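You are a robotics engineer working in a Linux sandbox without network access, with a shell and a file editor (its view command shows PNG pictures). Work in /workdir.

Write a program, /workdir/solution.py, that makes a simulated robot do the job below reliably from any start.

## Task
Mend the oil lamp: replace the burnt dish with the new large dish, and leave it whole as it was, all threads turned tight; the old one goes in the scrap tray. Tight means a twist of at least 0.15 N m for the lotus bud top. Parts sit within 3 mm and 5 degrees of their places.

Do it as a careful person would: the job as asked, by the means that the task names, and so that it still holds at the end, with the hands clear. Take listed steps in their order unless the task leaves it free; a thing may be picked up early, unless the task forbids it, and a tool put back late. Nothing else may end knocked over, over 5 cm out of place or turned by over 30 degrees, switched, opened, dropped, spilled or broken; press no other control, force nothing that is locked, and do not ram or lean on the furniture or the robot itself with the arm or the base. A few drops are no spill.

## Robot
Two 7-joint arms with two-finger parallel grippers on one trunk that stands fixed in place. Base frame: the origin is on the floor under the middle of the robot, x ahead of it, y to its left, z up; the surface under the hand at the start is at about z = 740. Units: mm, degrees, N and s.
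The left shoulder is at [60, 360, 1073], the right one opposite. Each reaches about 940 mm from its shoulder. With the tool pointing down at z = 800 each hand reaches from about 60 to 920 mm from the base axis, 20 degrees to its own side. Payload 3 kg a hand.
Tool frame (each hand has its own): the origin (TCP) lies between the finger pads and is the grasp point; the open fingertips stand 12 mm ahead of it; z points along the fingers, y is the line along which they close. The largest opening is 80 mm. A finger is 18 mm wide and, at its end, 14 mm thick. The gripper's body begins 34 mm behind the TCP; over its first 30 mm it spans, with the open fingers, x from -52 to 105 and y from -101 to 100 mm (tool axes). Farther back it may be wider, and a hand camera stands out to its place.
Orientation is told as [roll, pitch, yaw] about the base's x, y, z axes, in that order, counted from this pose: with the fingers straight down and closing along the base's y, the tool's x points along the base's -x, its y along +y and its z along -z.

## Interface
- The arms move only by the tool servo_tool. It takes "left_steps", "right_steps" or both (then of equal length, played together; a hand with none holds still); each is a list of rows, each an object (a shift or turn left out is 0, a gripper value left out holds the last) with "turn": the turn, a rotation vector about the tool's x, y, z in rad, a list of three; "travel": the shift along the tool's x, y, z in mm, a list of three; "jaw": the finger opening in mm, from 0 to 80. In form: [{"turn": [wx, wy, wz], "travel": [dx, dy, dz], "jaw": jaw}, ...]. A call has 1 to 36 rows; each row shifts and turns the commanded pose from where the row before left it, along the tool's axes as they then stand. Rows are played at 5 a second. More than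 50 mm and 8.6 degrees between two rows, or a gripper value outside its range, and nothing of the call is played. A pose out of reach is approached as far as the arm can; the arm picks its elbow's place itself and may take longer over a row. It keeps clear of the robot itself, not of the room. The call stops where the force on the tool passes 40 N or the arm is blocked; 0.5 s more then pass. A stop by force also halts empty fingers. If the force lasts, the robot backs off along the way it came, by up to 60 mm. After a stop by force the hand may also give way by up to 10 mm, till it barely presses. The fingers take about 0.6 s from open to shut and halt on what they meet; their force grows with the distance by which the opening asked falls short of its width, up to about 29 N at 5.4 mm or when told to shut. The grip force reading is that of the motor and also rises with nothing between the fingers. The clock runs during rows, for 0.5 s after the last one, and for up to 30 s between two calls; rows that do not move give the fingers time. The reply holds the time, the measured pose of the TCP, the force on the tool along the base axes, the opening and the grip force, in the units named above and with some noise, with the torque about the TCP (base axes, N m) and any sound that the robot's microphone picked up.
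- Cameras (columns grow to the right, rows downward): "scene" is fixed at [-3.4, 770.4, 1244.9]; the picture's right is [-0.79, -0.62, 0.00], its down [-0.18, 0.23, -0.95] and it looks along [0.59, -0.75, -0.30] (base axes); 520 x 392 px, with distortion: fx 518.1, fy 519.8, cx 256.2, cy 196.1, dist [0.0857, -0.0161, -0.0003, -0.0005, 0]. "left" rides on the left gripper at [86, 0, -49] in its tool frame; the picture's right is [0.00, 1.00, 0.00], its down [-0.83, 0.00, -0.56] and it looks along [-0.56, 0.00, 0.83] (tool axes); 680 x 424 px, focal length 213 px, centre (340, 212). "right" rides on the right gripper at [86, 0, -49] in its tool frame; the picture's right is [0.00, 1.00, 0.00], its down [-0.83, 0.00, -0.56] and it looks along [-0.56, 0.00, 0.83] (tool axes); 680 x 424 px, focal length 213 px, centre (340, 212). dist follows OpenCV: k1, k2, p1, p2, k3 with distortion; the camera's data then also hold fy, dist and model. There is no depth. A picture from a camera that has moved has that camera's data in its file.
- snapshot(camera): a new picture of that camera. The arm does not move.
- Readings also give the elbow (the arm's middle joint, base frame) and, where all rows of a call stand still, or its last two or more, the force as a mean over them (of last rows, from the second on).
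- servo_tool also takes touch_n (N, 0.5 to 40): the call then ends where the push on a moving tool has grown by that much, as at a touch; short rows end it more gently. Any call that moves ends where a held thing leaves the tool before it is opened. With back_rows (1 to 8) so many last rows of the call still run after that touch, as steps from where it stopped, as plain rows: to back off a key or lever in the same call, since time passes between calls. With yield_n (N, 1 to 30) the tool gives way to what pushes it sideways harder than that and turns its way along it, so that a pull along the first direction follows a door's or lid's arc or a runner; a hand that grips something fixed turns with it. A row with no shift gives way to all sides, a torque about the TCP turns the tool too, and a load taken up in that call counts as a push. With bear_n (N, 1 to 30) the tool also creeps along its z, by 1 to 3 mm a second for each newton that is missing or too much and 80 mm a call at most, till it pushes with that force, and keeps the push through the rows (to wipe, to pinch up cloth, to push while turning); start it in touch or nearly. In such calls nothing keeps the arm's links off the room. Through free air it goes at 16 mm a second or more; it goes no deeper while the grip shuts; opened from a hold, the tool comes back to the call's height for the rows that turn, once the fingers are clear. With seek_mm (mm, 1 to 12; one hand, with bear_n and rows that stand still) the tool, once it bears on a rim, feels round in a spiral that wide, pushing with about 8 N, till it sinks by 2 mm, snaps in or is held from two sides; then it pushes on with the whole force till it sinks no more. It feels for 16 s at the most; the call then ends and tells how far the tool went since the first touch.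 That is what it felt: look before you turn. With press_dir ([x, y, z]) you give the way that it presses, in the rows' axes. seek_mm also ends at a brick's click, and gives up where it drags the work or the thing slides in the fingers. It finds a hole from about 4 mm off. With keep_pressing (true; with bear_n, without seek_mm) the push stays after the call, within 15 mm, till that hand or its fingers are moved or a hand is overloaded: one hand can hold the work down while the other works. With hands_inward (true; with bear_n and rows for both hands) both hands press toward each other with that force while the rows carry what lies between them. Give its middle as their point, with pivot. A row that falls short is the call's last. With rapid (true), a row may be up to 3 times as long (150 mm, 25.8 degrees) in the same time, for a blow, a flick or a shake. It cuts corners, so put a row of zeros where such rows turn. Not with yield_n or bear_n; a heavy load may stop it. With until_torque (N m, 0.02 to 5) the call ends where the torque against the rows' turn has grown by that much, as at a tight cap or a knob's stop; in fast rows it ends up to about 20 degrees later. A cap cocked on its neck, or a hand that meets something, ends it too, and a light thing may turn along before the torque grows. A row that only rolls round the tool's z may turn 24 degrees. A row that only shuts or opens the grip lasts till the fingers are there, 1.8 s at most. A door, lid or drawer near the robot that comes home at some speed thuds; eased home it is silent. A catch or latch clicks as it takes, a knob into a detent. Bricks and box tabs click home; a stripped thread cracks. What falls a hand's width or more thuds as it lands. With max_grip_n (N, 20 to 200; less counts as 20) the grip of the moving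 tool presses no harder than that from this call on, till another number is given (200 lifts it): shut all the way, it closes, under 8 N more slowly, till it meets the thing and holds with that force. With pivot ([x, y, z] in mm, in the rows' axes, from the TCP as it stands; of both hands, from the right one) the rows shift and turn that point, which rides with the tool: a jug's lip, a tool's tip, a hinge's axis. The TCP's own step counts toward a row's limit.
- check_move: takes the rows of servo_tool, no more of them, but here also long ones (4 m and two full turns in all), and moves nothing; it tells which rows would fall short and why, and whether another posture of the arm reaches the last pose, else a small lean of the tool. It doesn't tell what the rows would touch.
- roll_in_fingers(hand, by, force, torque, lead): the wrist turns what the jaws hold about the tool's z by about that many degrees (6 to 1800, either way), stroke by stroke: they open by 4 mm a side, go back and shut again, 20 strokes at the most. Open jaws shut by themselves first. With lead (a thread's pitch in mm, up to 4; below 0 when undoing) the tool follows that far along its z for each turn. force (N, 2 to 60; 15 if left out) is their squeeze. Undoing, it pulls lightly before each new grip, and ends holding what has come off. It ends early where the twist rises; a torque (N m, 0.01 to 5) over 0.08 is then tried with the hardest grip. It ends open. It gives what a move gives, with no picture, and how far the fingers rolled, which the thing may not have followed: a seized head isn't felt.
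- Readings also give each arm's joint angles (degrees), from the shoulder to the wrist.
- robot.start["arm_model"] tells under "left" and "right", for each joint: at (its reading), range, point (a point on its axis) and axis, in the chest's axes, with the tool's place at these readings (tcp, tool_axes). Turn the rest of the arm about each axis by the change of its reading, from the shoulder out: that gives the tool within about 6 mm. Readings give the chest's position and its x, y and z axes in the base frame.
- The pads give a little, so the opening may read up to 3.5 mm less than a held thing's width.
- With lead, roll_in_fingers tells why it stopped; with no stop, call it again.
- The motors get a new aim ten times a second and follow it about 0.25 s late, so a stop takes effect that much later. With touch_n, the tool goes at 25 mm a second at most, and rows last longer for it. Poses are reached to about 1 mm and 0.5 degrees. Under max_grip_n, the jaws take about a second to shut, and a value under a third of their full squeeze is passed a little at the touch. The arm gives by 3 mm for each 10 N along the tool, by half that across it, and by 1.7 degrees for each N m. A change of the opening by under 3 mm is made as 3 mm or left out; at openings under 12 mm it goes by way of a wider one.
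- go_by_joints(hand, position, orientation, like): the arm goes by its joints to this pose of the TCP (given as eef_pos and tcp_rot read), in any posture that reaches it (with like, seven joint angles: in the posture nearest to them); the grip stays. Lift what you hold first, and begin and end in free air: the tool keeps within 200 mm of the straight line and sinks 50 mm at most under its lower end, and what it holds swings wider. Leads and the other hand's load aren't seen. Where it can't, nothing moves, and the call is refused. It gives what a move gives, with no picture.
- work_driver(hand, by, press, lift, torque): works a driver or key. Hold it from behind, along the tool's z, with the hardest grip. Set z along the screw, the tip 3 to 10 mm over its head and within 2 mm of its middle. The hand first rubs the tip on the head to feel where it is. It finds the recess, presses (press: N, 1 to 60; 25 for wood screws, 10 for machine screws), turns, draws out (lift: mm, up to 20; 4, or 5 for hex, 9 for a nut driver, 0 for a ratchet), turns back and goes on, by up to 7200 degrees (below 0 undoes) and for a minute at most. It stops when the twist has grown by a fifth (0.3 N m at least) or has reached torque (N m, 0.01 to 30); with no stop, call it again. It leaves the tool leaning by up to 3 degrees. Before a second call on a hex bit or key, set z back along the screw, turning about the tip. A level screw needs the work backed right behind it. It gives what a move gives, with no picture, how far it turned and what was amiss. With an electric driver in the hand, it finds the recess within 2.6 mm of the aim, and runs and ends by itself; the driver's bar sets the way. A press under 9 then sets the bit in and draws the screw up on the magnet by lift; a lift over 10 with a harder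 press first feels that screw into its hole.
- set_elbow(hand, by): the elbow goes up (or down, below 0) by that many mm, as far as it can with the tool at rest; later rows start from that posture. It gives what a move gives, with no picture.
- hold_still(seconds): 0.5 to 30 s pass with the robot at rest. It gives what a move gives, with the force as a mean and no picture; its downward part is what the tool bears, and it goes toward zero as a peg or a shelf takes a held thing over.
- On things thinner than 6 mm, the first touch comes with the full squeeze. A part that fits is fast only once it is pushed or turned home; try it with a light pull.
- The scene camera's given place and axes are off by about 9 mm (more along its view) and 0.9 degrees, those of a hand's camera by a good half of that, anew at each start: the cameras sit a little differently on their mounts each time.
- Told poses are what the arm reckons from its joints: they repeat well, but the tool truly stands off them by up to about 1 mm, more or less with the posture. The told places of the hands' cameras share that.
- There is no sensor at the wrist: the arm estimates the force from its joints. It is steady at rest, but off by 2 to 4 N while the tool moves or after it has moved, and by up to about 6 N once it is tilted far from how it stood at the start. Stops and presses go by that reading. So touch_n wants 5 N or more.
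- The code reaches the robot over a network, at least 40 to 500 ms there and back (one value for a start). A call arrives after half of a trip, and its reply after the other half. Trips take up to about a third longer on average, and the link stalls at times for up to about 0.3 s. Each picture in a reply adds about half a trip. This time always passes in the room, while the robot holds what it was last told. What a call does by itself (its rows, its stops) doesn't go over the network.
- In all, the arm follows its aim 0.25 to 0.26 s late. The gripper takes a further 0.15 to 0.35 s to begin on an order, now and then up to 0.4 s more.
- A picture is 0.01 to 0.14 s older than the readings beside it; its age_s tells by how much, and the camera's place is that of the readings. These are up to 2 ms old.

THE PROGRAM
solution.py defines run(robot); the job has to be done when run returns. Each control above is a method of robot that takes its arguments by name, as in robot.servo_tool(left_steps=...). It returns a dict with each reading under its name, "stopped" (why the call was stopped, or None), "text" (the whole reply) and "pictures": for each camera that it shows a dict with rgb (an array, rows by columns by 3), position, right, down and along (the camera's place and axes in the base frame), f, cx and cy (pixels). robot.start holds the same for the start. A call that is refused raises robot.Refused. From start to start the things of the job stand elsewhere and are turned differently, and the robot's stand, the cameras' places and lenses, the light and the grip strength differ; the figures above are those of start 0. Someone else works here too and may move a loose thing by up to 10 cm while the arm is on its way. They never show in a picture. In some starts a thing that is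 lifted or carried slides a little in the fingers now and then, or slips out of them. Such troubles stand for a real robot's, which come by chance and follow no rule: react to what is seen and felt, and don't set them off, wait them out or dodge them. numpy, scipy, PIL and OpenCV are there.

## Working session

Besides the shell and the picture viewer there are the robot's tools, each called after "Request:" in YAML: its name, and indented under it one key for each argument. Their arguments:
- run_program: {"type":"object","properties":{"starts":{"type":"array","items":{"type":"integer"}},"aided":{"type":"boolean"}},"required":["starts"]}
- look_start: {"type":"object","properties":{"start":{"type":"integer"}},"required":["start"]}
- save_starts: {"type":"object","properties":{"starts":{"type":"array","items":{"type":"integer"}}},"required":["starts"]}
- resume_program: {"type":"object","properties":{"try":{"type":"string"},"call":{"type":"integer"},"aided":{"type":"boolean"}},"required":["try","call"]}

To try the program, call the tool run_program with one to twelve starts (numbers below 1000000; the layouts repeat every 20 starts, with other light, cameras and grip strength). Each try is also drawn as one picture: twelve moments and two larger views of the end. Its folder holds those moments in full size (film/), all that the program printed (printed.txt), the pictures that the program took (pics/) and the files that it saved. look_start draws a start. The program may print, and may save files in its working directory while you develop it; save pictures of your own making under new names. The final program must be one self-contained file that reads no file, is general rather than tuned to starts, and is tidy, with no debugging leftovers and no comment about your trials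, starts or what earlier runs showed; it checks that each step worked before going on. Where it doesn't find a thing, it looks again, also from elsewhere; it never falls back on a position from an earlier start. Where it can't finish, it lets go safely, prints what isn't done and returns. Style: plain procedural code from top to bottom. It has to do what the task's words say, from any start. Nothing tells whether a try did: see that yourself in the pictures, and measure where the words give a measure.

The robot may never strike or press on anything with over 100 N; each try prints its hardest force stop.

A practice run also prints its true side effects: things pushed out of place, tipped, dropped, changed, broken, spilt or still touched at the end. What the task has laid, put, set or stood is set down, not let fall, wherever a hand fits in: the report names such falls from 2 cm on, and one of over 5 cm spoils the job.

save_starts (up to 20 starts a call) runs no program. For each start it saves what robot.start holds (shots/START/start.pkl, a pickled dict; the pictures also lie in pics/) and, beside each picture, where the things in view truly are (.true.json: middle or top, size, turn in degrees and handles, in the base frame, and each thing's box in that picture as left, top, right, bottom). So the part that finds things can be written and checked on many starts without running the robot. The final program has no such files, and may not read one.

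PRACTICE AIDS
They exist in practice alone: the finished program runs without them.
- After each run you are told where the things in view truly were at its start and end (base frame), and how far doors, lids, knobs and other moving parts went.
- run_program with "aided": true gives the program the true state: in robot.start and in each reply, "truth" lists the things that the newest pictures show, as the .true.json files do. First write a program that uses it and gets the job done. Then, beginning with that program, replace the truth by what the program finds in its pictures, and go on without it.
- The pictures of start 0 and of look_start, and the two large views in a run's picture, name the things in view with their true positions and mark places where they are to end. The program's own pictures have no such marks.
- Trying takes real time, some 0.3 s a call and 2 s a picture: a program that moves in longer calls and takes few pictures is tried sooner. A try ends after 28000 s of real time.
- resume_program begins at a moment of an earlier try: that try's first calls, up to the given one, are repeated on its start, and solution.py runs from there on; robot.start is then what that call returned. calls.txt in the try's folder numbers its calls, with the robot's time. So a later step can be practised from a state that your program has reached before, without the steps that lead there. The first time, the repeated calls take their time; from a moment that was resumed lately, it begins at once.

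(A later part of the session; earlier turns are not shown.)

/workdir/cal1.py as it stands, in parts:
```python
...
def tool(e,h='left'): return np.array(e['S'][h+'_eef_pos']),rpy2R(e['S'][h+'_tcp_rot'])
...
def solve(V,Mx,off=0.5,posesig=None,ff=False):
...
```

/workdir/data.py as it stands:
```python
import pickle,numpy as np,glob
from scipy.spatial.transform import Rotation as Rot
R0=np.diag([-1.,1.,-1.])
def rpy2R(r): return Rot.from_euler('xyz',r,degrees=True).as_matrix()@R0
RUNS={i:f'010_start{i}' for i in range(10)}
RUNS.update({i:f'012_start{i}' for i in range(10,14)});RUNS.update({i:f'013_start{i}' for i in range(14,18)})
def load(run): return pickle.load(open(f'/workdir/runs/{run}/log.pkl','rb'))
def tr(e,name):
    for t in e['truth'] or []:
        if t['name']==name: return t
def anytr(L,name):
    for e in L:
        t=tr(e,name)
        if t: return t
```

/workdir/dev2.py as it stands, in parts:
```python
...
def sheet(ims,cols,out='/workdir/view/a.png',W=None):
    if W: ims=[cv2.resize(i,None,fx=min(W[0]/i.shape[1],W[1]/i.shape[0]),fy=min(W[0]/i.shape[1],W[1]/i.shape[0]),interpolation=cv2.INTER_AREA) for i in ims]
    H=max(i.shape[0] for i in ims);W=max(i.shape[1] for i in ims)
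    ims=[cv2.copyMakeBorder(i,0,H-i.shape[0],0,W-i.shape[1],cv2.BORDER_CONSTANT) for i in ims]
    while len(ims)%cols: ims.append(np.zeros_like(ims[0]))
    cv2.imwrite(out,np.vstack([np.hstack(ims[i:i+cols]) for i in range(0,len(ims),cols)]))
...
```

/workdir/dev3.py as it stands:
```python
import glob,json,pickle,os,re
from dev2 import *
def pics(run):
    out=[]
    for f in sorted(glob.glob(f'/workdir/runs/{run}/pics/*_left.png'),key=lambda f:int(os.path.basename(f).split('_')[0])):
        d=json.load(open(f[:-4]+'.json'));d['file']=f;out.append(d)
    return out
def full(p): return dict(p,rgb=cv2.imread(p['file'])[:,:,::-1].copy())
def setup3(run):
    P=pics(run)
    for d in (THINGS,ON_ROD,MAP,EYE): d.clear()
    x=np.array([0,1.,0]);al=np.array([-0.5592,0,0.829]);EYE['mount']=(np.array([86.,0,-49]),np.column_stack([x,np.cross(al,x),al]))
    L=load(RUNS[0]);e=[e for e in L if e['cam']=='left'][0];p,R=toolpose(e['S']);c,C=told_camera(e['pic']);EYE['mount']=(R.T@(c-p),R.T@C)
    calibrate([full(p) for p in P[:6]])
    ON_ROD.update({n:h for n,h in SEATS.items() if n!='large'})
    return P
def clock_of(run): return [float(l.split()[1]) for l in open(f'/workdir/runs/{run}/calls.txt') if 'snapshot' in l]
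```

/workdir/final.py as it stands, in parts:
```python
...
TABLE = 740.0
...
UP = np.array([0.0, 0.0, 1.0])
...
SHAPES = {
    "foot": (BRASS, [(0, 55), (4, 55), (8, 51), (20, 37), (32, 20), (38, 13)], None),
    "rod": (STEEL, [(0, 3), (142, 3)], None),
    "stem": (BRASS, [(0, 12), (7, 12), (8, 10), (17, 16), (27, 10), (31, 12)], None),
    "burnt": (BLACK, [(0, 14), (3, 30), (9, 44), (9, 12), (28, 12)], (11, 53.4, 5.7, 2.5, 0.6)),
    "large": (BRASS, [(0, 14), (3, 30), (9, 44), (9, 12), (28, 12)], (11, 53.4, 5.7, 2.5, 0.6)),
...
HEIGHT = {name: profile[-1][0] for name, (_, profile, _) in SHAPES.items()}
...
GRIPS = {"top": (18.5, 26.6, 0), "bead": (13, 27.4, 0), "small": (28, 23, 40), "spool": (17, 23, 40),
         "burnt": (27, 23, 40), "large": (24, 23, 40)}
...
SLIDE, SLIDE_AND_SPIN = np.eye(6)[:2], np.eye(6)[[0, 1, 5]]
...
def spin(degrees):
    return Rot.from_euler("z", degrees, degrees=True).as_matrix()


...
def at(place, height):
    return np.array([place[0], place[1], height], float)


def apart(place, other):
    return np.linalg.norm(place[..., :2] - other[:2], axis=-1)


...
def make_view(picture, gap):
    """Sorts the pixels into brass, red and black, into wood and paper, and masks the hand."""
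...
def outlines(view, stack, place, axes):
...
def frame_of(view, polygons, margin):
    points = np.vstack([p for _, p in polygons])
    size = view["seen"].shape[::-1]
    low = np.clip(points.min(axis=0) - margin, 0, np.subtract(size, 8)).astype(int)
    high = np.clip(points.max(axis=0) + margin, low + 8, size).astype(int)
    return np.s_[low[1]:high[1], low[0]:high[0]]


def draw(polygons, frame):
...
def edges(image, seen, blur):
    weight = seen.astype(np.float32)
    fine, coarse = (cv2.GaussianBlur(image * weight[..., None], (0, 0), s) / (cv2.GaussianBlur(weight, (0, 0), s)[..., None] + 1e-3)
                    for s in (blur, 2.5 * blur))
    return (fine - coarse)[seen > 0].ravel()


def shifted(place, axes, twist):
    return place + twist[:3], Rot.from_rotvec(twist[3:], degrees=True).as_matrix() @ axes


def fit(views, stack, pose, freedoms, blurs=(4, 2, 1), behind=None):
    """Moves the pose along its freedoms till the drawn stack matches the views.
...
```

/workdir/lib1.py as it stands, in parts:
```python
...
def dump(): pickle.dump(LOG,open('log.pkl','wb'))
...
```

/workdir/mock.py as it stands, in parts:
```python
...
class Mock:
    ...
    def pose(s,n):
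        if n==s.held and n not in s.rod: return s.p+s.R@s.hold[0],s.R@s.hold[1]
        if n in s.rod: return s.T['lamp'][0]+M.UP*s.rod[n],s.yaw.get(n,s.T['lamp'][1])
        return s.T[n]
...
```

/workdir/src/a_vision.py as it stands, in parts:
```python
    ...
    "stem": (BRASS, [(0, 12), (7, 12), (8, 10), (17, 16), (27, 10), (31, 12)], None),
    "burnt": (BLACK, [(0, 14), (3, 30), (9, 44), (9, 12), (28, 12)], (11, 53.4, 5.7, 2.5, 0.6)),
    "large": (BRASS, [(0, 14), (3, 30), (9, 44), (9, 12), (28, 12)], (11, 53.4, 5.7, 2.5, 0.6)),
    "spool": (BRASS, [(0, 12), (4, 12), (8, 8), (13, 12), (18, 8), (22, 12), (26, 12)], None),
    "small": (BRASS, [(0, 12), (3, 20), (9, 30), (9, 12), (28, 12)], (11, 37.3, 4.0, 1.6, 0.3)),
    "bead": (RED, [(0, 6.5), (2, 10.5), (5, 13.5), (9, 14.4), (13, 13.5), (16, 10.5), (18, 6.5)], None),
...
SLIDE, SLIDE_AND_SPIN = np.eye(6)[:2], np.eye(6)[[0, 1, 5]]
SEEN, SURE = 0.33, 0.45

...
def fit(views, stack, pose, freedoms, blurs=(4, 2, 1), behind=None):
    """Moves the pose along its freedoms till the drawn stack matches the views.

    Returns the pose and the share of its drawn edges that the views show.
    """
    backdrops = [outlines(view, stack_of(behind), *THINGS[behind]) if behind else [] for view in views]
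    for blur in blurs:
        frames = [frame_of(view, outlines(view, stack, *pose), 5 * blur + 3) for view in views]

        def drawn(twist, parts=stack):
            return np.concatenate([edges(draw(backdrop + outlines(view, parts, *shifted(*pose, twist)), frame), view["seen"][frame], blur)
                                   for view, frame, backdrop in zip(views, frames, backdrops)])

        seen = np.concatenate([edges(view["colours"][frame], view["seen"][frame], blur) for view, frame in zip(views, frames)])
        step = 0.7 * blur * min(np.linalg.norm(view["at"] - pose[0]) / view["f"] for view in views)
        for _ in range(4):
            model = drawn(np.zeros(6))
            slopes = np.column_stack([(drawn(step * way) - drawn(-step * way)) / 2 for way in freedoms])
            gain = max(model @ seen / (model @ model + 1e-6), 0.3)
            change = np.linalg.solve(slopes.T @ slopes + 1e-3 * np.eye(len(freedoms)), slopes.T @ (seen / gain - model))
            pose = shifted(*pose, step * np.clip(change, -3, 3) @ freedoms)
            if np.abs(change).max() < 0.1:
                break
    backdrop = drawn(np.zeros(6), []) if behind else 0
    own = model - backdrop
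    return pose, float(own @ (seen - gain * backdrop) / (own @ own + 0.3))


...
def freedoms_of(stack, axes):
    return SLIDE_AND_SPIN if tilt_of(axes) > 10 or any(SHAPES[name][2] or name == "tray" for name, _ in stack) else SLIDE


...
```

```bash
cd /workdir && cut -c1-170 runs/016_start3/out.txt | grep -n -E "took|LAID|PUT|RAISED|choose None|check|bead" | tail -60 | cut -c1-150; cat runs/016_start3/printed.txt | cut -c1-150 | tail -4
```

```text
113: 320.8 PUT large call 205
117: 335.4 took large call 212
128: 354.8 LAID large table call 227
129: 354.8 PUT large call 227
133: 368.9 took large call 233
144: 387.8 LAID large table call 248
145: 387.8 PUT large call 248
149: 398.1 took large call 254
160: 417.3 LAID large table call 269
161: 417.3 PUT large call 269
169: 439.4 took large call 282
179: 470.3 PUT large call 296
183: 477.6 took spool call 302
189: 498.2 PUT spool call 311
193: 505.8 took small call 317
201: 525.9 PUT small call 328
203: 530.2   locate bead True s0.81 err [0.0, -0.5, 0.0] yaw 1.0 tilt 0.0/0
204: 532.6   locate bead True s0.52 err [0.1, 0.1, 0.0] yaw 1.0 tilt 0.0/0
205: 534.2 took bead call 334
212: 539.7   choose None
213: 539.7 set_down RAISED the hand finds no way to bring the bead to the table
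214: 539.7 put_on_rod RAISED the hand finds no way to bring the bead to the table
215: 539.7   choose None
216: 539.7 set_down RAISED the hand finds no way to bring the bead to the table
217: 539.7 put_on_rod RAISED the hand finds no way to bring the bead to the table
218: 539.7   choose None
219: 539.7 set_down RAISED the hand finds no way to bring the bead to the table
220: 539.7 put_on_rod RAISED the hand finds no way to bring the bead to the table
221: 539.7   choose None
222: 539.7 set_down RAISED the hand finds no way to bring the bead to the table
223: 539.7 put_on_rod RAISED the hand finds no way to bring the bead to the table
224: 539.7   choose None
225: 539.7 set_down RAISED the hand finds no way to bring the bead to the table
226: 539.7 put_on_rod RAISED the hand finds no way to bring the bead to the table
227: 539.7   choose None
228: 539.7 set_down RAISED the hand finds no way to bring the bead to the table
229: 539.7 put_on_rod RAISED the hand finds no way to bring the bead to the table
230: 539.7   choose None
231: 539.7 set_down RAISED the hand finds no way to bring the bead to the table
232: 539.7 put_on_rod RAISED the hand finds no way to bring the bead to the table
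233: 539.7   choose None
234: 539.7 set_down RAISED the hand finds no way to bring the bead to the table
235: 539.7 put_on_rod RAISED the hand finds no way to bring the bead to the table
236: 539.7   choose None
237: 539.7 set_down RAISED the hand finds no way to bring the bead to the table
238: 539.7 put_on_rod RAISED the hand finds no way to bring the bead to the table
239: 539.7   choose None
240: 539.7 set_down RAISED the hand finds no way to bring the bead to the table
241: 539.7 put_on_rod RAISED the hand finds no way to bring the bead to the table
242: 539.7   choose None
243: 539.7 set_down RAISED the hand finds no way to bring the bead to the table
244: 539.7 put_on_rod RAISED the hand finds no way to bring the bead to the table
245: 539.7   choose None
246: 539.7 set_down RAISED the hand finds no way to bring the bead to the table
247: 539.7 put_on_rod RAISED the hand finds no way to bring the bead to the table
248: 539.7   choose None
249: 539.7 set_down RAISED the hand finds no way to bring the bead to the table
250: 539.7 put_on_rod RAISED the hand finds no way to bring the bead to the table
251: 539.7   choose None
252: 539.7 set_down RAISED the hand finds no way to bring the bead to the table
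Mishap: the hand finds no way to bring the bead to the table
Mishap: the hand finds no way to bring the bead to the table
Stopped, as too much has gone wrong. Not done: the bead is not on the lamp, the top is not on the lamp, the top is not tight.
Letting go where the hand is: the hand finds no way to bring the bead to the table
```

```bash
cd /workdir && sed -n 202,212p runs/016_start3/out.txt | cut -c1-200; sed -n 160,201p runs/016_start3/out.txt | cut -c1-150
```

```text
 525.9   choose [500.8, 301.4, 753.0] b254 l0
 530.2   locate bead True s0.81 err [0.0, -0.5, 0.0] yaw 1.0 tilt 0.0/0
 532.6   locate bead True s0.52 err [0.1, 0.1, 0.0] yaw 1.0 tilt 0.0/0
 534.2 took bead call 334
 534.2   choose [688.4, 267.5, 904.1] b252 l0
 537.3   hold SLID s0.49/0.65 fit err [1.3, -0.8, -1.2] yaw 0.5 tilt 0.0/0 | kept err [0.1, -3.1, -0.0] yaw 1.7 tilt 32.1/0 gap 27.4
 537.3   locate lamp True s0.60 err [1.3, -0.9, -0.0] yaw -0.9 tilt 0.0/0
 537.3   choose [689.2, 268.8, 904.6] b243 l-26
 539.7   hold  s0.70/0.74 fit err [-1.1, -3.0, -1.2] yaw -0.2 tilt 5.9/26 | kept err [-0.9, -2.8, -1.7] yaw -0.2 tilt 5.9/26 gap 27.4
 539.7   locate lamp True s0.48 err [0.9, -0.5, -0.0] yaw -0.9 tilt 0.0/0
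 539.7   choose None
 417.3 LAID large table call 269
 417.3 PUT large call 269
 417.3   choose [781.3, 540.2, 764.0] b282 l40
 420.9   locate large True s0.46 err [2.1, -0.9, 0.0] yaw 0.0 tilt 0.0/0
 423.3   locate large False s0.46 
 429.5   locate large True s0.53 err [4.6, -1.8, 0.0] yaw 0.5 tilt 0.0/0
 429.5   choose [783.7, 539.2, 764.0] b282 l40
 433.0   locate large True s0.48 err [2.3, -0.7, 0.0] yaw 0.2 tilt 0.0/0
 435.5   locate large True s0.35 err [2.4, -1.5, 0.0] yaw 0.4 tilt 0.0/0
 439.4 took large call 282
 439.4   choose [688.5, 268.7, 833.1] b289 l40
 442.3   hold SLID s0.83/0.79 fit err [0.6, -0.6, 2.9] yaw -0.4 tilt 0.0/0 | kept err [0.6, -0.6, 2.9] yaw -0.4 tilt 0.0/0 gap 23.2
 442.3   locate lamp True s0.59 err [1.8, -1.5, -0.0] yaw -0.4 tilt 0.0/0
 442.3   choose [688.7, 267.5, 830.1] b289 l40
 445.0   hold  s0.84/0.80 fit err [1.1, -0.9, 3.7] yaw -0.4 tilt 0.0/0 | kept err [1.1, -0.9, 3.8] yaw -0.4 tilt 0.0/0 gap 23.2
 445.0   locate lamp True s0.56 err [1.9, -1.5, -0.0] yaw -0.4 tilt 0.0/0
 450.7   feel True 822.1 [688.7, 267.5, 929.4] [-0.2, 2.0, -2.7]
 465.1   feel True 822.1 [688.8, 267.5, 833.2] [0.9, 0.3, -2.1]
 470.3   sits True s0.60 err [2.0, -2.1, 0.0] yaw -0.2 tilt 0.0/0 rel -0.8
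 470.3 PUT large call 296
 470.3   choose [780.8, 379.8, 757.0] b275 l40
 473.4   locate spool True s0.57 err [0.9, -0.2, 0.0] yaw -0.0 tilt 0.0/0
 475.8   locate spool True s0.37 err [0.6, 0.4, 0.0] yaw -0.0 tilt 0.0/0
 477.6 took spool call 302
 477.6   choose [688.6, 267.0, 854.6] b282 l40
 480.3   hold  s0.56/0.56 fit err [0.7, 0.1, -0.9] yaw -0.3 tilt 0.0/0 | kept err [0.7, 0.4, -0.8] yaw -0.3 tilt 0.0/0 gap 22.8
 480.3   locate lamp True s0.52 err [2.0, -2.3, -0.0] yaw -1.0 tilt 0.0/0
 484.6   feel True 846.6 [688.5, 266.4, 937.8] [0.9, 0.1, -0.8]
 496.0   feel True 846.6 [689.1, 268.2, 854.4] [1.1, 0.8, -1.0]
 498.2 PUT spool call 311
 498.2   choose [641.0, 441.1, 768.0] b275 l40
 501.5   locate small True s0.60 err [0.6, -0.7, 0.0] yaw 0.2 tilt 0.0/0
 503.9   locate small True s0.55 err [0.5, -0.5, 0.0] yaw 0.9 tilt 0.0/2
 505.8 took small call 317
 505.8   choose [688.6, 267.7, 891.7] b267 l40
 508.9   hold  s0.77/0.77 fit err [-0.5, -0.2, -0.9] yaw 1.5 tilt 0.0/4 | kept err [-0.7, -1.0, -1.3] yaw 1.5 tilt 0.0/4 gap 23.0
 508.9   locate lamp True s0.50 err [1.4, -2.6, -0.0] yaw -0.1 tilt 0.0/0
 513.7   feel True 883.7 [688.5, 267.4, 948.4] [0.2, 0.1, -1.6]
 513.7   STOP stopped in row 3 (left hand): it sank and bears again, or is held from two sides; the commanded pose is now the measured one
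 521.0   feel True 883.7 [687.5, 267.9, 890.9] [0.9, 1.0, -0.7]
 525.9   sits True s0.72 err [0.6, -2.5, 0.0] yaw -0.6 tilt 0.0/0 rel -2.1
 525.9 PUT small call 328
```

```bash
cd /workdir && cat dev2.py | cut -c1-250; python - <<'E'
import pickle
L=pickle.load(open('runs/016_start3/log.pkl','rb'))
for n,kw,r in L:
    if n=='snapshot':
        t=r['truth']
        break
import json
for x in t: print(json.dumps(x)[:330])
E
```

```text
from data import *
import cv2,sys,time
exec(open('/workdir/src/a_vision.py').read())
def toolpose(S): return np.array(S['left_eef_pos']),rpy2R(S['left_tcp_rot'])
def setup(L):
    V=[e for e in L if e['cam']=='left' and e['tag'] in('start','survey')][:6]
    p,R=toolpose(V[0]['S']);c,C=told_camera(V[0]['pic'])
    for d in (THINGS,ON_ROD,MAP,EYE): d.clear()
    EYE['mount']=(R.T@(c-p),R.T@C)
    calibrate([e['pic'] for e in V])
    ON_ROD.update({n:h for n,h in SEATS.items() if n!='large'})
    return [make_view(e['pic'],80) for e in V]
def sheet(ims,cols,out='/workdir/view/a.png',W=None):
    if W: ims=[cv2.resize(i,None,fx=min(W[0]/i.shape[1],W[1]/i.shape[0]),fy=min(W[0]/i.shape[1],W[1]/i.shape[0]),interpolation=cv2.INTER_AREA) for i in ims]
    H=max(i.shape[0] for i in ims);W=max(i.shape[1] for i in ims)
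    ims=[cv2.copyMakeBorder(i,0,H-i.shape[0],0,W-i.shape[1],cv2.BORDER_CONSTANT) for i in ims]
    while len(ims)%cols: ims.append(np.zeros_like(ims[0]))
    cv2.imwrite(out,np.vstack([np.hstack(ims[i:i+cols]) for i in range(0,len(ims),cols)]))
def mapimg():
    im=np.dstack([np.clip((MAP['wall']-700)*.8,0,255),MAP['table']*90+np.minimum(MAP['room'],80)*2,MAP['table']*90]).astype(np.uint8)
    for n,(p,_) in THINGS.items():
        c=((p[:2]-GRID[0,0])/CELL).astype(int);cv2.circle(im,(int(c[1]),int(c[0])),int(RADIUS.get(n,62)/CELL),(0,0,255),1)
    return np.ascontiguousarray(im[::-1,::-1])
{"name": "oil lamp foot", "centre": [687.0, 270.0, 830.0], "size": [112.0, 112.0, 180.0], "yaw": 75.0, "tilt": 0, "foot_top_z": [740.0, 920.0]}
{"name": "lamp stem", "centre": [687.0, 270.0, 793.0], "size": [32.0, 32.0, 31.0], "yaw": 75.0, "tilt": 0, "foot_top_z": [778.0, 809.0]}
{"name": "large dish", "centre": [718.0, 6.0, 754.0], "size": [118.0, 112.0, 28.0], "yaw": 77.0, "tilt": 0, "foot_top_z": [740.0, 768.0]}
{"name": "lamp spool", "centre": [687.0, 270.0, 850.0], "size": [24.0, 24.0, 26.0], "yaw": 75.0, "tilt": 0, "foot_top_z": [837.0, 863.0]}
{"name": "small dish", "centre": [691.0, 269.0, 877.0], "size": [80.0, 76.0, 28.0], "yaw": 75.0, "tilt": 0, "foot_top_z": [863.0, 891.0]}
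{"name": "red enamel bead", "centre": [687.0, 270.0, 900.0], "size": [29.0, 29.0, 18.0], "yaw": 75.0, "tilt": 0, "foot_top_z": [891.0, 909.0]}
{"name": "lotus bud top", "centre": [687.0, 270.0, 929.0], "size": [28.0, 28.0, 40.0], "yaw": 75.0, "tilt": 0, "foot_top_z": [909.0, 949.0]}
{"name": "burnt dish", "centre": [693.0, 268.0, 823.0], "size": [118.0, 112.0, 28.0], "yaw": 75.0, "tilt": 0, "foot_top_z": [809.0, 837.0]}
{"name": "scrap", "top": [521.0, 0.0, 744.0], "size": [164.0, 154.0], "yaw": -90.0}
```

```bash
cd /workdir && cat > ds1.py <<'E'
from dev3 import *
NAMES = dict(lamp="oil lamp foot", large="large dish", burnt="burnt dish", small="small dish", spool="lamp spool", bead="red enamel bead", top="lotus bud top", tray="scrap")
def true_pose(truth,name):
    t=[t for t in truth or [] if t['name']==NAMES[name]]
    if not t: return None
    t=t[0];off={"large":5.9,"burnt":5.9,"small":3.9}.get(name,0);a=np.radians(t['yaw']-90)
    c=np.array(t.get('centre',t.get('top')),float)-off*np.array([np.cos(a),np.sin(a),0])
    if name=='tray': return at(c,TABLE),spin(t['yaw'])
    if t.get('tilt',0)>2: return None
    return c-UP*{'lamp':90}.get(name,HEIGHT.get(name,0)/2),spin(t['yaw']-90)
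def snaps(run):
    P=setup3(run);L=pickle.load(open(f'/workdir/runs/{run}/log.pkl','rb'));k=0;last=L[0][2]
    for n,kw,r in L:
        if n=='snapshot':
            k+=1;yield P[k],r.get('truth'),last
        elif 'left_finger_gap' in r: last=r
if __name__=='__main__':
    out=[]
    for run in ['016_start0','016_start3','016_start12','016_start16','014_start0','014_start12','014_start3','014_start16']:
        for p,truth,S in snaps(run):
            lamp=true_pose(truth,'lamp');tool=np.array(S['left_eef_pos']);v=None
            for name in('large','small','burnt','spool','bead','top'):
                tp=true_pose(truth,name)
                if tp is None or (lamp is not None and apart(tp[0],lamp[0])<8 and tp[0][2]<915): continue
                d=np.linalg.norm(tp[0]-tool)
                if d>130: continue
                if v is None:
                    v=make_view(full(p),S['left_finger_gap']);v['colours']=(v['colours']*255).astype(np.uint8);del v['ground']
                kind='held' if S['left_finger_gap']<GRIPS[name][1]+3 and d<40 else 'grip' if d<40 else 'hover'
                if kind=='hover' and S['left_finger_gap']<30: continue
                out.append(dict(run=run,file=p['file'],name=name,kind=kind,pose=tp,view=v,clock=S['clock']))
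    pickle.dump(out,open('/tmp/ds1.pkl','wb'))
    import collections;print(collections.Counter((o['name'],o['kind']) for o in out))
E
time python ds1.py
```

```text
Traceback (most recent call last):
  File "/workdir/ds1.py", line 20, in <module>
    for p,truth,S in snaps(run):
                     ~~~~~^^^^^
  File "/workdir/ds1.py", line 12, in snaps
    P=setup3(run);L=pickle.load(open(f'/workdir/runs/{run}/log.pkl','rb'));k=0;last=L[0][2]
                                ~~~~^^^^^^^^^^^^^^^^^^^^^^^^^^^^^^^^^^^^^
FileNotFoundError: [Errno 2] No such file or directory: '/workdir/runs/014_start0/log.pkl'

real	0m10.893s
user	0m11.083s
sys	0m0.759s
```

```bash
cd /workdir && ls runs/*/log.pkl | tr '\n' ' ' | cut -c1-1500; sed -i "s/,'014_start0','014_start12','014_start3','014_start16'//" ds1.py; time python ds1.py
```

```text
runs/002_start0/log.pkl runs/003_start0/log.pkl runs/004_start0/log.pkl runs/005_start0/log.pkl runs/006_start0/log.pkl runs/007_start0/log.pkl runs/008_start0/log.pkl runs/009_start0/log.pkl runs/010_start0/log.pkl runs/010_start1/log.pkl runs/010_start2/log.pkl runs/010_start3/log.pkl runs/010_start4/log.pkl runs/010_start5/log.pkl runs/010_start6/log.pkl runs/010_start7/log.pkl runs/010_start8/log.pkl runs/010_start9/log.pkl runs/011_start0/log.pkl runs/012_start10/log.pkl runs/012_start11/log.pkl runs/012_start12/log.pkl runs/012_start13/log.pkl runs/013_start14/log.pkl runs/013_start15/log.pkl runs/013_start16/log.pkl runs/013_start17/log.pkl runs/015_start11/log.pkl runs/015_start12/log.pkl runs/015_start16/log.pkl runs/015_start17/log.pkl runs/016_start0/log.pkl runs/016_start12/log.pkl runs/016_start16/log.pkl runs/016_start3/log.pkl 
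Counter({('large', 'hover'): 81, ('large', 'held'): 22, ('bead', 'hover'): 16, ('large', 'grip'): 10, ('top', 'hover'): 8, ('bead', 'held'): 7, ('small', 'hover'): 7, ('spool', 'held'): 7, ('spool', 'hover'): 7, ('top', 'grip'): 6, ('top', 'held'): 6, ('small', 'held'): 5, ('burnt', 'held'): 5, ('burnt', 'hover'): 4, ('spool', 'grip'): 3, ('small', 'grip'): 3, ('bead', 'grip'): 3})
real	0m9.108s
user	0m9.724s
sys	0m0.687s
```

```bash
cd /workdir && cat > v1.py <<'E'
from dev3 import *
D=pickle.load(open('/tmp/ds1.pkl','rb'))
def tile(o,pose=None,z=3,stack=None):
    v=o['view'];im=cv2.imread(o['file']);P=outlines(v,stack or [(o['name'],0)],*(pose or o['pose']));fr=frame_of(v,P,12)
    a=cv2.resize(im[fr],None,fx=z,fy=z,interpolation=cv2.INTER_CUBIC)
    m=cv2.resize(draw(P,fr).max(2),None,fx=z,fy=z)>.5
    cs=cv2.findContours(m.astype(np.uint8),cv2.RETR_LIST,cv2.CHAIN_APPROX_NONE)[0]
    b=cv2.resize(v['colours'][fr][...,::-1]*v['seen'][fr][...,None]+30*(1-v['seen'][fr][...,None]),None,fx=z,fy=z,interpolation=cv2.INTER_NEAREST).astype(np.uint8)
    cv2.drawContours(a,cs,-1,(255,255,0),1);cv2.drawContours(b,cs,-1,(255,255,255),1)
    return np.hstack([a,b])
if __name__=='__main__':
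    pick=lambda n,k,r:[o for o in D if o['name']==n and o['kind']==k and o['run'].endswith(r)]
    S=[pick('large','held','t3')[0],pick('large','held','t0')[0],pick('large','hover','t12')[3],pick('large','grip','t16')[0],pick('small','held','t0')[0],pick('small','hover','t16')[0]]
    sheet([tile(o) for o in S],2,W=(900,420))
E
python v1.py
```

```text
(no output)
```

View /workdir/view/a.png

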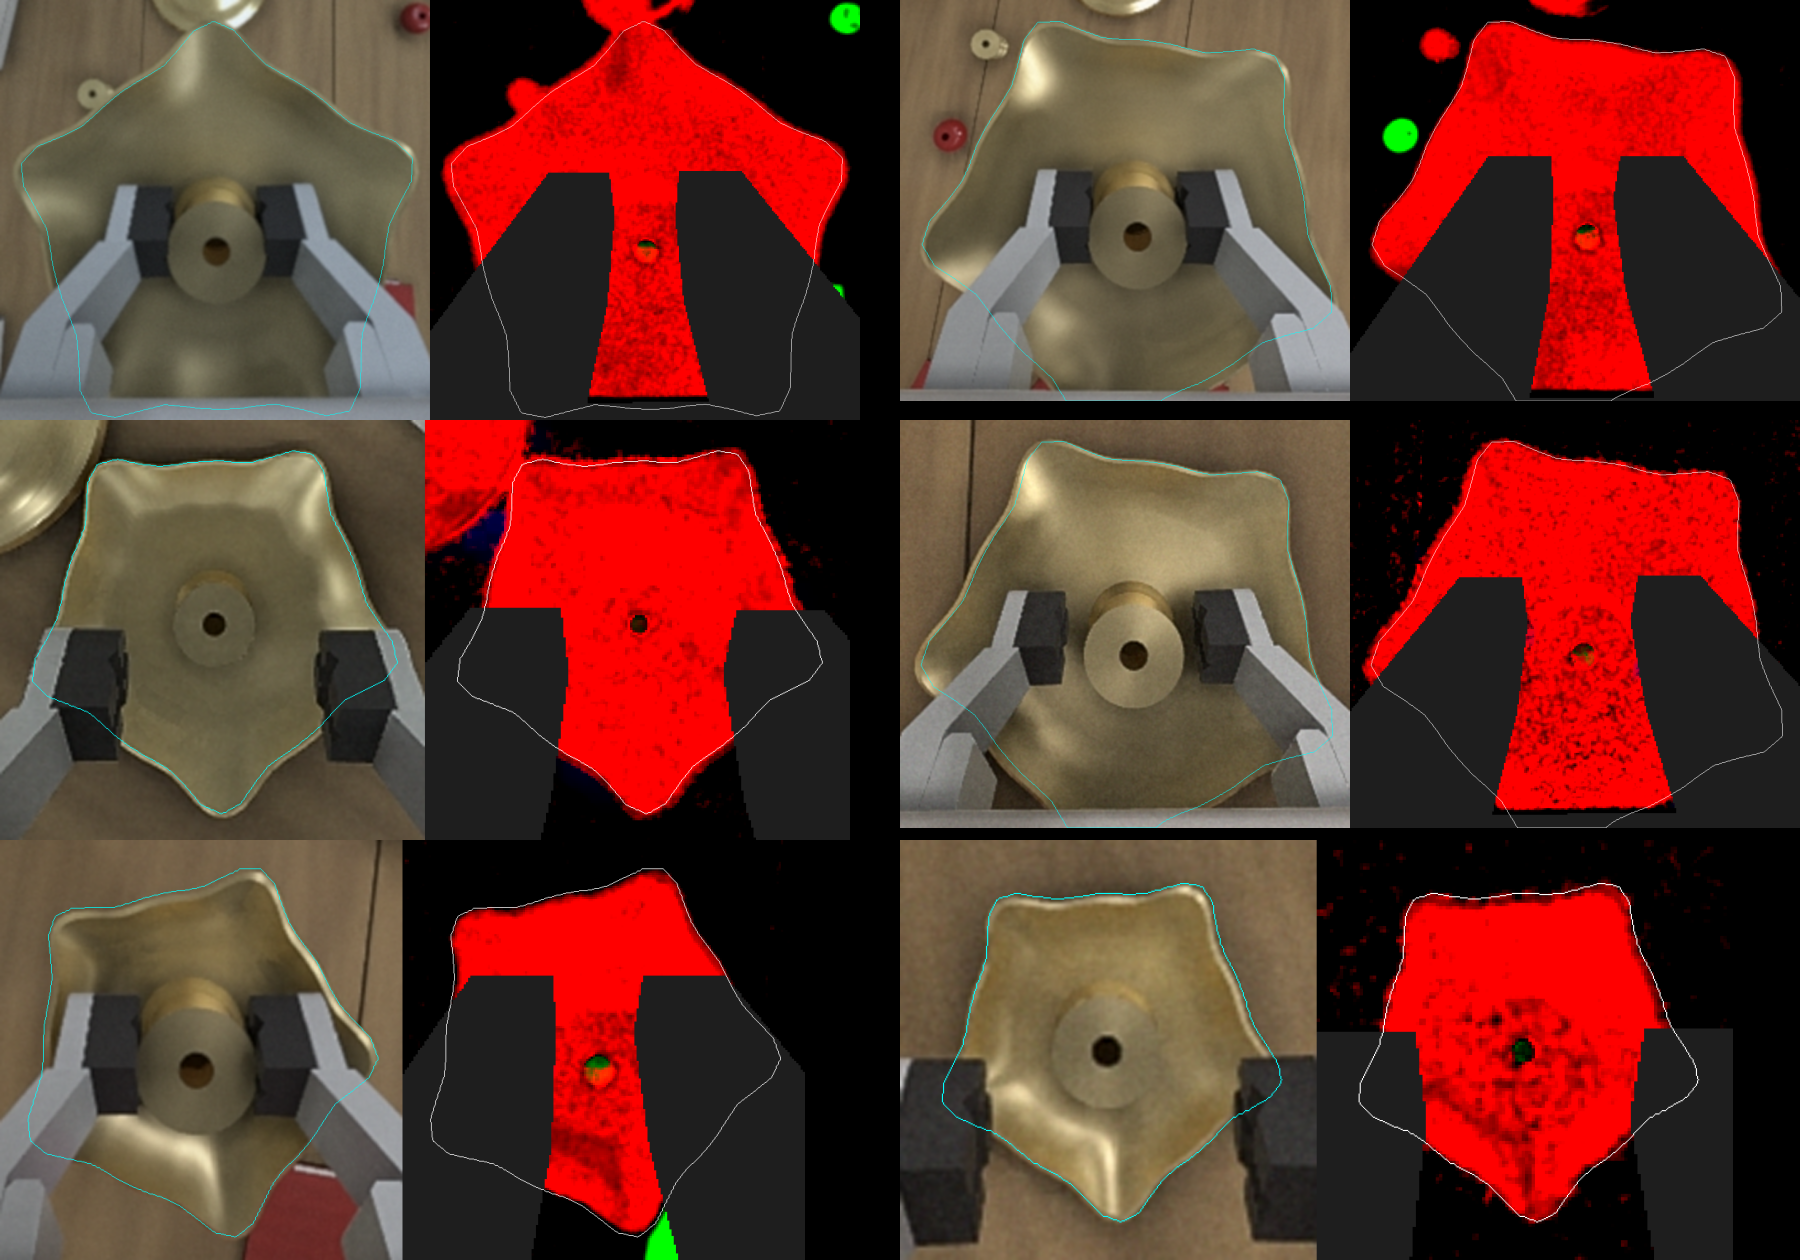

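```bash
cd /workdir && cat > v2.py <<'E'
from dev3 import *
D=pickle.load(open('/tmp/ds1.pkl','rb'))
for o in D: o['view']=dict(o['view'],colours=o['view']['colours'].astype(np.float32)/255)
import collections
for name in ('large','small','burnt'):
    cnt=collections.Counter();S=[]
    for o in D:
        if o['name']==name and cnt[o['run'],o['kind']]<3: cnt[o['run'],o['kind']]+=1;S.append(o)
    col,prof,rim=SHAPES[name];rim=np.array(list(rim)+[0.])
    for it in range(4):
        SHAPES[name]=(col,prof,tuple(rim));A=[];b=[];sc=[]
        for o in S:
            v=o['view'];o['pose'],s=fit([v],[(name,0)],o['pose'],SLIDE_AND_SPIN,(2,));sc.append(s)
            fr=frame_of(v,outlines(v,[(name,0)],*o['pose']),14)
            def dr(r,tw=np.zeros(6)):
                SHAPES[name]=(col,prof,tuple(r));return edges(draw(outlines(v,[(name,0)],*shifted(*o['pose'],tw)),fr),v['seen'][fr],2)
            m=dr(rim);seen=edges(v['colours'][fr],v['seen'][fr],2);g=m@seen/(m@m)
            J=np.column_stack([(dr(rim+.4*e)-dr(rim-.4*e))/.8 for e in np.eye(len(rim))])
            N=np.column_stack([(dr(rim,.4*e)-dr(rim,-.4*e))/.8 for e in SLIDE_AND_SPIN]+[m])
            Q=np.linalg.qr(N)[0];J-=Q@(Q.T@J);r=seen/g-m;r-=Q@(Q.T@r);w=1/(m@m)
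            A.append(w*J.T@J);b.append(w*J.T@r);SHAPES[name]=(col,prof,tuple(rim))
        d=np.linalg.solve(sum(A)+1e-4*np.eye(len(rim)),sum(b));print(name,len(S),np.round(rim,2),np.mean(sc).round(3),np.min(sc).round(2));rim=rim+d
    print(name,np.round(rim,2))
E
time python v2.py
```

```text
large 18 [11.  53.4  5.7  2.5  0.6  0. ] 0.715 0.53
large 18 [9.980e+00 5.452e+01 5.890e+00 2.540e+00 4.400e-01 1.000e-02] 0.795 0.63
large 18 [1.028e+01 5.486e+01 5.920e+00 2.430e+00 4.300e-01 4.000e-02] 0.821 0.72
large 18 [1.065e+01 5.482e+01 5.930e+00 2.410e+00 4.300e-01 3.000e-02] 0.822 0.73
large [1.093e+01 5.471e+01 5.920e+00 2.410e+00 4.400e-01 2.000e-02]
small 15 [11.  37.3  4.   1.6  0.3  0. ] 0.813 0.71
small 15 [1.096e+01 3.680e+01 3.980e+00 1.720e+00 3.500e-01 1.000e-02] 0.852 0.79
small 15 [10.92 36.77  3.95  1.69  0.35  0.  ] 0.853 0.79
small 15 [10.89 36.77  3.94  1.69  0.34  0.  ] 0.854 0.79
small [1.110e+01 3.671e+01 3.930e+00 1.690e+00 3.400e-01 1.000e-02]
burnt 9 [11.  53.4  5.7  2.5  0.6  0. ] 0.769 0.66
burnt 9 [ 9.22 55.06  5.96  2.49  0.44 -0.06] 0.874 0.8
burnt 9 [ 8.580e+00  5.554e+01  6.010e+00  2.420e+00  4.300e-01 -2.000e-02] 0.882 0.82
burnt 9 [ 8.17 55.78  6.01  2.39  0.42  0.  ] 0.883 0.82
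burnt [ 7.88 55.91  6.04  2.4   0.43  0.  ]
real	0m22.326s
user	0m35.266s
sys	0m0.687s
```

```bash
cd /workdir && cp -r src src_016 && python - <<'E'
import re
s=open('src/a_vision.py').read()
s=s.replace("(11, 53.4, 5.7, 2.5, 0.6)","(10, 55, 5.95, 2.4, 0.45)").replace("(11, 37.3, 4.0, 1.6, 0.3)","(11, 36.75, 3.95, 1.7, 0.35)")
s=s.replace("""    for blur in blurs:
        frames""","""    pixel = min(np.linalg.norm(view["at"] - pose[0]) / view["f"] for view in views)
    for blur in np.divide(blurs, min(pixel, 1)) if SCALE else blurs:
        frames""").replace("""step = 0.7 * blur * min(np.linalg.norm(view["at"] - pose[0]) / view["f"] for view in views)""","step = 0.7 * blur * pixel").replace("SEEN, SURE =","SCALE = 1\nSEEN, SURE =")
open('src/a_vision.py','w').write(s)
E
cat > v3.py <<'E'
import dev2
from dev3 import *
D=pickle.load(open('/tmp/ds1.pkl','rb'))
import collections
rng=np.random.default_rng(0)
for sc in (0,1):
    dev2.SCALE=sc;R=collections.defaultdict(list)
    for o in D:
        if o['kind']=='held' or (len(R[o['name'],o['kind']])>25): continue
        v=dict(o['view'],colours=o['view']['colours'].astype(np.float32)/255);st=[(o['name'],0)]
        p,s=fit([v],st,(o['pose'][0]+[2,-2,0],o['pose'][1]),freedoms_of(st,np.eye(3)))
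        R[o['name'],o['kind']].append((s,np.linalg.norm(p[0]-o['pose'][0])))
    for k in sorted(R):
        a=np.array(R[k]);print(sc,k,len(a),'score min/med',a[:,0].min().round(2),np.median(a[:,0]).round(2),'err med/max',np.median(a[:,1]).round(1),a[:,1].max().round(1))
E
time python v3.py
```

```text
0 ('bead', 'grip') 3 score min/med 0.49 0.53 err med/max 0.7 1.0
0 ('bead', 'hover') 16 score min/med 0.0 0.81 err med/max 0.7 2.8
0 ('burnt', 'hover') 4 score min/med 0.59 0.63 err med/max 0.8 1.2
0 ('large', 'grip') 10 score min/med 0.4 0.44 err med/max 1.1 2.2
0 ('large', 'hover') 26 score min/med 0.53 0.57 err med/max 0.7 2.3
0 ('small', 'grip') 3 score min/med 0.47 0.47 err med/max 0.8 1.0
0 ('small', 'hover') 7 score min/med 0.59 0.61 err med/max 0.6 1.3
0 ('spool', 'grip') 3 score min/med 0.39 0.48 err med/max 0.9 1.0
0 ('spool', 'hover') 7 score min/med 0.52 0.56 err med/max 0.8 1.1
0 ('top', 'grip') 6 score min/med 0.32 0.43 err med/max 1.7 3.7
0 ('top', 'hover') 8 score min/med 0.39 0.46 err med/max 1.1 1.7
1 ('bead', 'grip') 3 score min/med 0.68 0.71 err med/max 0.6 0.8
1 ('bead', 'hover') 16 score min/med 0.0 0.89 err med/max 0.7 2.8
1 ('burnt', 'hover') 4 score min/med 0.63 0.67 err med/max 0.8 1.2
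1 ('large', 'grip') 10 score min/med 0.69 0.72 err med/max 1.1 2.1
1 ('large', 'hover') 26 score min/med 0.57 0.62 err med/max 0.7 2.3
1 ('small', 'grip') 3 score min/med 0.73 0.73 err med/max 1.0 1.0
1 ('small', 'hover') 7 score min/med 0.64 0.66 err med/max 0.7 1.3
1 ('spool', 'grip') 3 score min/med 0.62 0.64 err med/max 0.9 1.0
1 ('spool', 'hover') 7 score min/med 0.58 0.61 err med/max 0.7 1.2
1 ('top', 'grip') 6 score min/med 0.61 0.65 err med/max 1.6 3.3
1 ('top', 'hover') 8 score min/med 0.48 0.55 err med/max 1.1 1.6
real	0m25.594s
user	0m29.929s
sys	0m0.184s
```

```bash
cd /workdir && sed -i 's/ if SCALE else blurs:/:/; /^SCALE = 1$/d' src/a_vision.py && cat > v4.py <<'E'
import dev2
from dev3 import *
D=pickle.load(open('/tmp/ds1.pkl','rb'))
import collections
cnt=collections.Counter()
def lean_of(axes, up=UP): return math.degrees(math.atan2(axes[:, 0] @ up, -axes[:, 2] @ up))
for o in sorted(D,key=lambda o:o['name']):
    if o['kind']!='held': continue
    cnt[o['name'],o['run']]+=1
    if cnt[o['name'],o['run']]>2: continue
    v=dict(o['view'],colours=o['view']['colours'].astype(np.float32)/255);name=o['name'];st=[(name,0)];tool=v['tool'];x,y,z=tool[1].T
    before=o['pose'];before=(before[0]-y*(y@(before[0]-tool[0])),before[1])
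    spins=[np.r_[0,0,0,before[1][:,2]]] if SHAPES[name][2] else []
    swing=2*np.r_[np.cross(np.radians(y),before[0]-tool[0]),y]
    slides=[np.r_[w,0,0,0] for w in([x,z] if spins else [z if lean_of(tool[1])<20 else .5*x+.87*z])]
    out=[]
    for F in (slides+spins,slides+spins+[swing]):
        p,s=fit([v],st,before,np.array(F),(4,2,1))
        h=GRIPS[name][0];d=p[0]+h*p[1][:,2]-before[0]-h*before[1][:,2]
        out.append(f"lat {d@np.cross(y,UP):5.1f} up {d[2]:5.1f} sw {Rot.from_matrix(p[1]@before[1].T).as_rotvec(degrees=True)@y:5.1f} s{s:.2f}")
    print(name,o['run'][9:],' | '.join(out))
E
time python v4.py
```

```text
bead 0 lat  -0.0 up  -1.1 sw   0.0 s0.65 | lat   0.1 up  -0.9 sw  13.0 s0.81
bead 0 lat   0.0 up  -0.9 sw   0.0 s0.64 | lat  -0.3 up  -0.2 sw  13.9 s0.79
bead 3 lat  -0.0 up  -0.8 sw   0.0 s0.45 | lat  -0.1 up  -0.4 sw  16.8 s0.69
bead 3 lat  -0.0 up  -0.8 sw   0.0 s0.44 | lat  -0.1 up  -0.2 sw  17.5 s0.67
bead 12 lat  -0.0 up  -1.1 sw   0.0 s0.72 | lat   0.0 up  -1.1 sw   7.5 s0.75
bead 16 lat  -0.0 up  -0.2 sw   0.0 s0.72 | lat  -0.1 up   0.0 sw  10.8 s0.82
bead 16 lat   0.0 up   0.3 sw   0.0 s0.68 | lat  -0.1 up   0.5 sw  13.3 s0.82
burnt 0 lat   1.1 up  -0.2 sw   0.0 s0.89 | lat   1.2 up  -0.2 sw   0.3 s0.90
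burnt 3 lat   0.9 up  -0.3 sw   0.0 s0.85 | lat   2.2 up  -0.4 sw   2.8 s0.85
burnt 12 lat   0.6 up  -0.2 sw   0.0 s0.88 | lat   0.5 up  -0.3 sw  -0.0 s0.88
burnt 12 lat   0.1 up  -1.1 sw  -0.0 s0.86 | lat   0.0 up  -1.2 sw  -0.0 s0.86
burnt 16 lat   1.2 up  -0.6 sw   0.0 s0.87 | lat   0.9 up  -0.5 sw  -0.6 s0.87
large 0 lat   1.6 up  -0.2 sw   0.0 s0.85 | lat   2.5 up  -0.3 sw   2.1 s0.87
large 3 lat   0.6 up   1.5 sw   0.0 s0.73 | lat   2.5 up   0.1 sw   6.0 s0.73
large 3 lat   0.5 up   0.6 sw   0.0 s0.73 | lat   2.4 up  -0.7 sw   6.3 s0.73
large 16 lat   1.3 up   0.4 sw  -0.0 s0.83 | lat   1.5 up   0.3 sw   0.5 s0.83
small 0 lat   0.5 up  -1.1 sw   0.0 s0.85 | lat   1.1 up  -0.4 sw   1.6 s0.86
small 3 lat   0.0 up  -0.3 sw  -0.0 s0.83 | lat   0.4 up   0.1 sw   1.2 s0.83
small 12 lat  -0.1 up   0.1 sw   0.0 s0.76 | lat   1.0 up   1.3 sw   2.8 s0.78
small 16 lat  -0.5 up  -0.9 sw   0.0 s0.78 | lat   0.5 up   0.2 sw   2.6 s0.81
small 16 lat   0.6 up   0.4 sw   0.0 s0.78 | lat   1.2 up   1.0 sw   1.5 s0.79
spool 0 lat   0.4 up   0.1 sw   0.0 s0.71 | lat   0.4 up   0.1 sw  -3.6 s0.79
spool 0 lat   0.5 up   0.2 sw   0.0 s0.62 | lat   0.5 up   0.1 sw  -2.8 s0.66
spool 3 lat   0.3 up   0.1 sw   0.0 s0.75 | lat   0.2 up   0.1 sw  -2.1 s0.79
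spool 3 lat  -0.1 up  -0.0 sw   0.0 s0.56 | lat  -0.1 up  -0.0 sw  -0.0 s0.56
spool 12 lat  -0.1 up  -0.0 sw   0.0 s0.73 | lat  -0.2 up  -0.0 sw  -1.8 s0.75
spool 16 lat   0.6 up   0.2 sw   0.0 s0.75 | lat   0.6 up   0.2 sw  -2.0 s0.77
spool 16 lat   0.3 up   0.1 sw   0.0 s0.81 | lat   0.2 up   0.1 sw  -1.1 s0.82
top 0 lat   0.0 up  -0.4 sw   0.0 s0.78 | lat  -0.0 up  -0.4 sw  -2.1 s0.79
top 0 lat   0.0 up   1.3 sw   0.0 s0.76 | lat   0.0 up   1.3 sw  -2.7 s0.79
top 3 lat   0.0 up   1.3 sw   0.0 s0.69 | lat  -0.0 up   1.4 sw  -3.0 s0.71
top 12 lat   0.0 up   0.7 sw   0.0 s0.72 | lat   0.0 up   0.2 sw  10.0 s0.59
top 16 lat  -0.0 up   1.6 sw   0.0 s0.81 | lat   0.0 up   1.6 sw  -1.2 s0.82
top 16 lat   0.0 up   0.6 sw   0.0 s0.73 | lat  -0.0 up   0.6 sw  -1.6 s0.74
real	0m16.554s
user	0m23.358s
sys	0m0.148s
```

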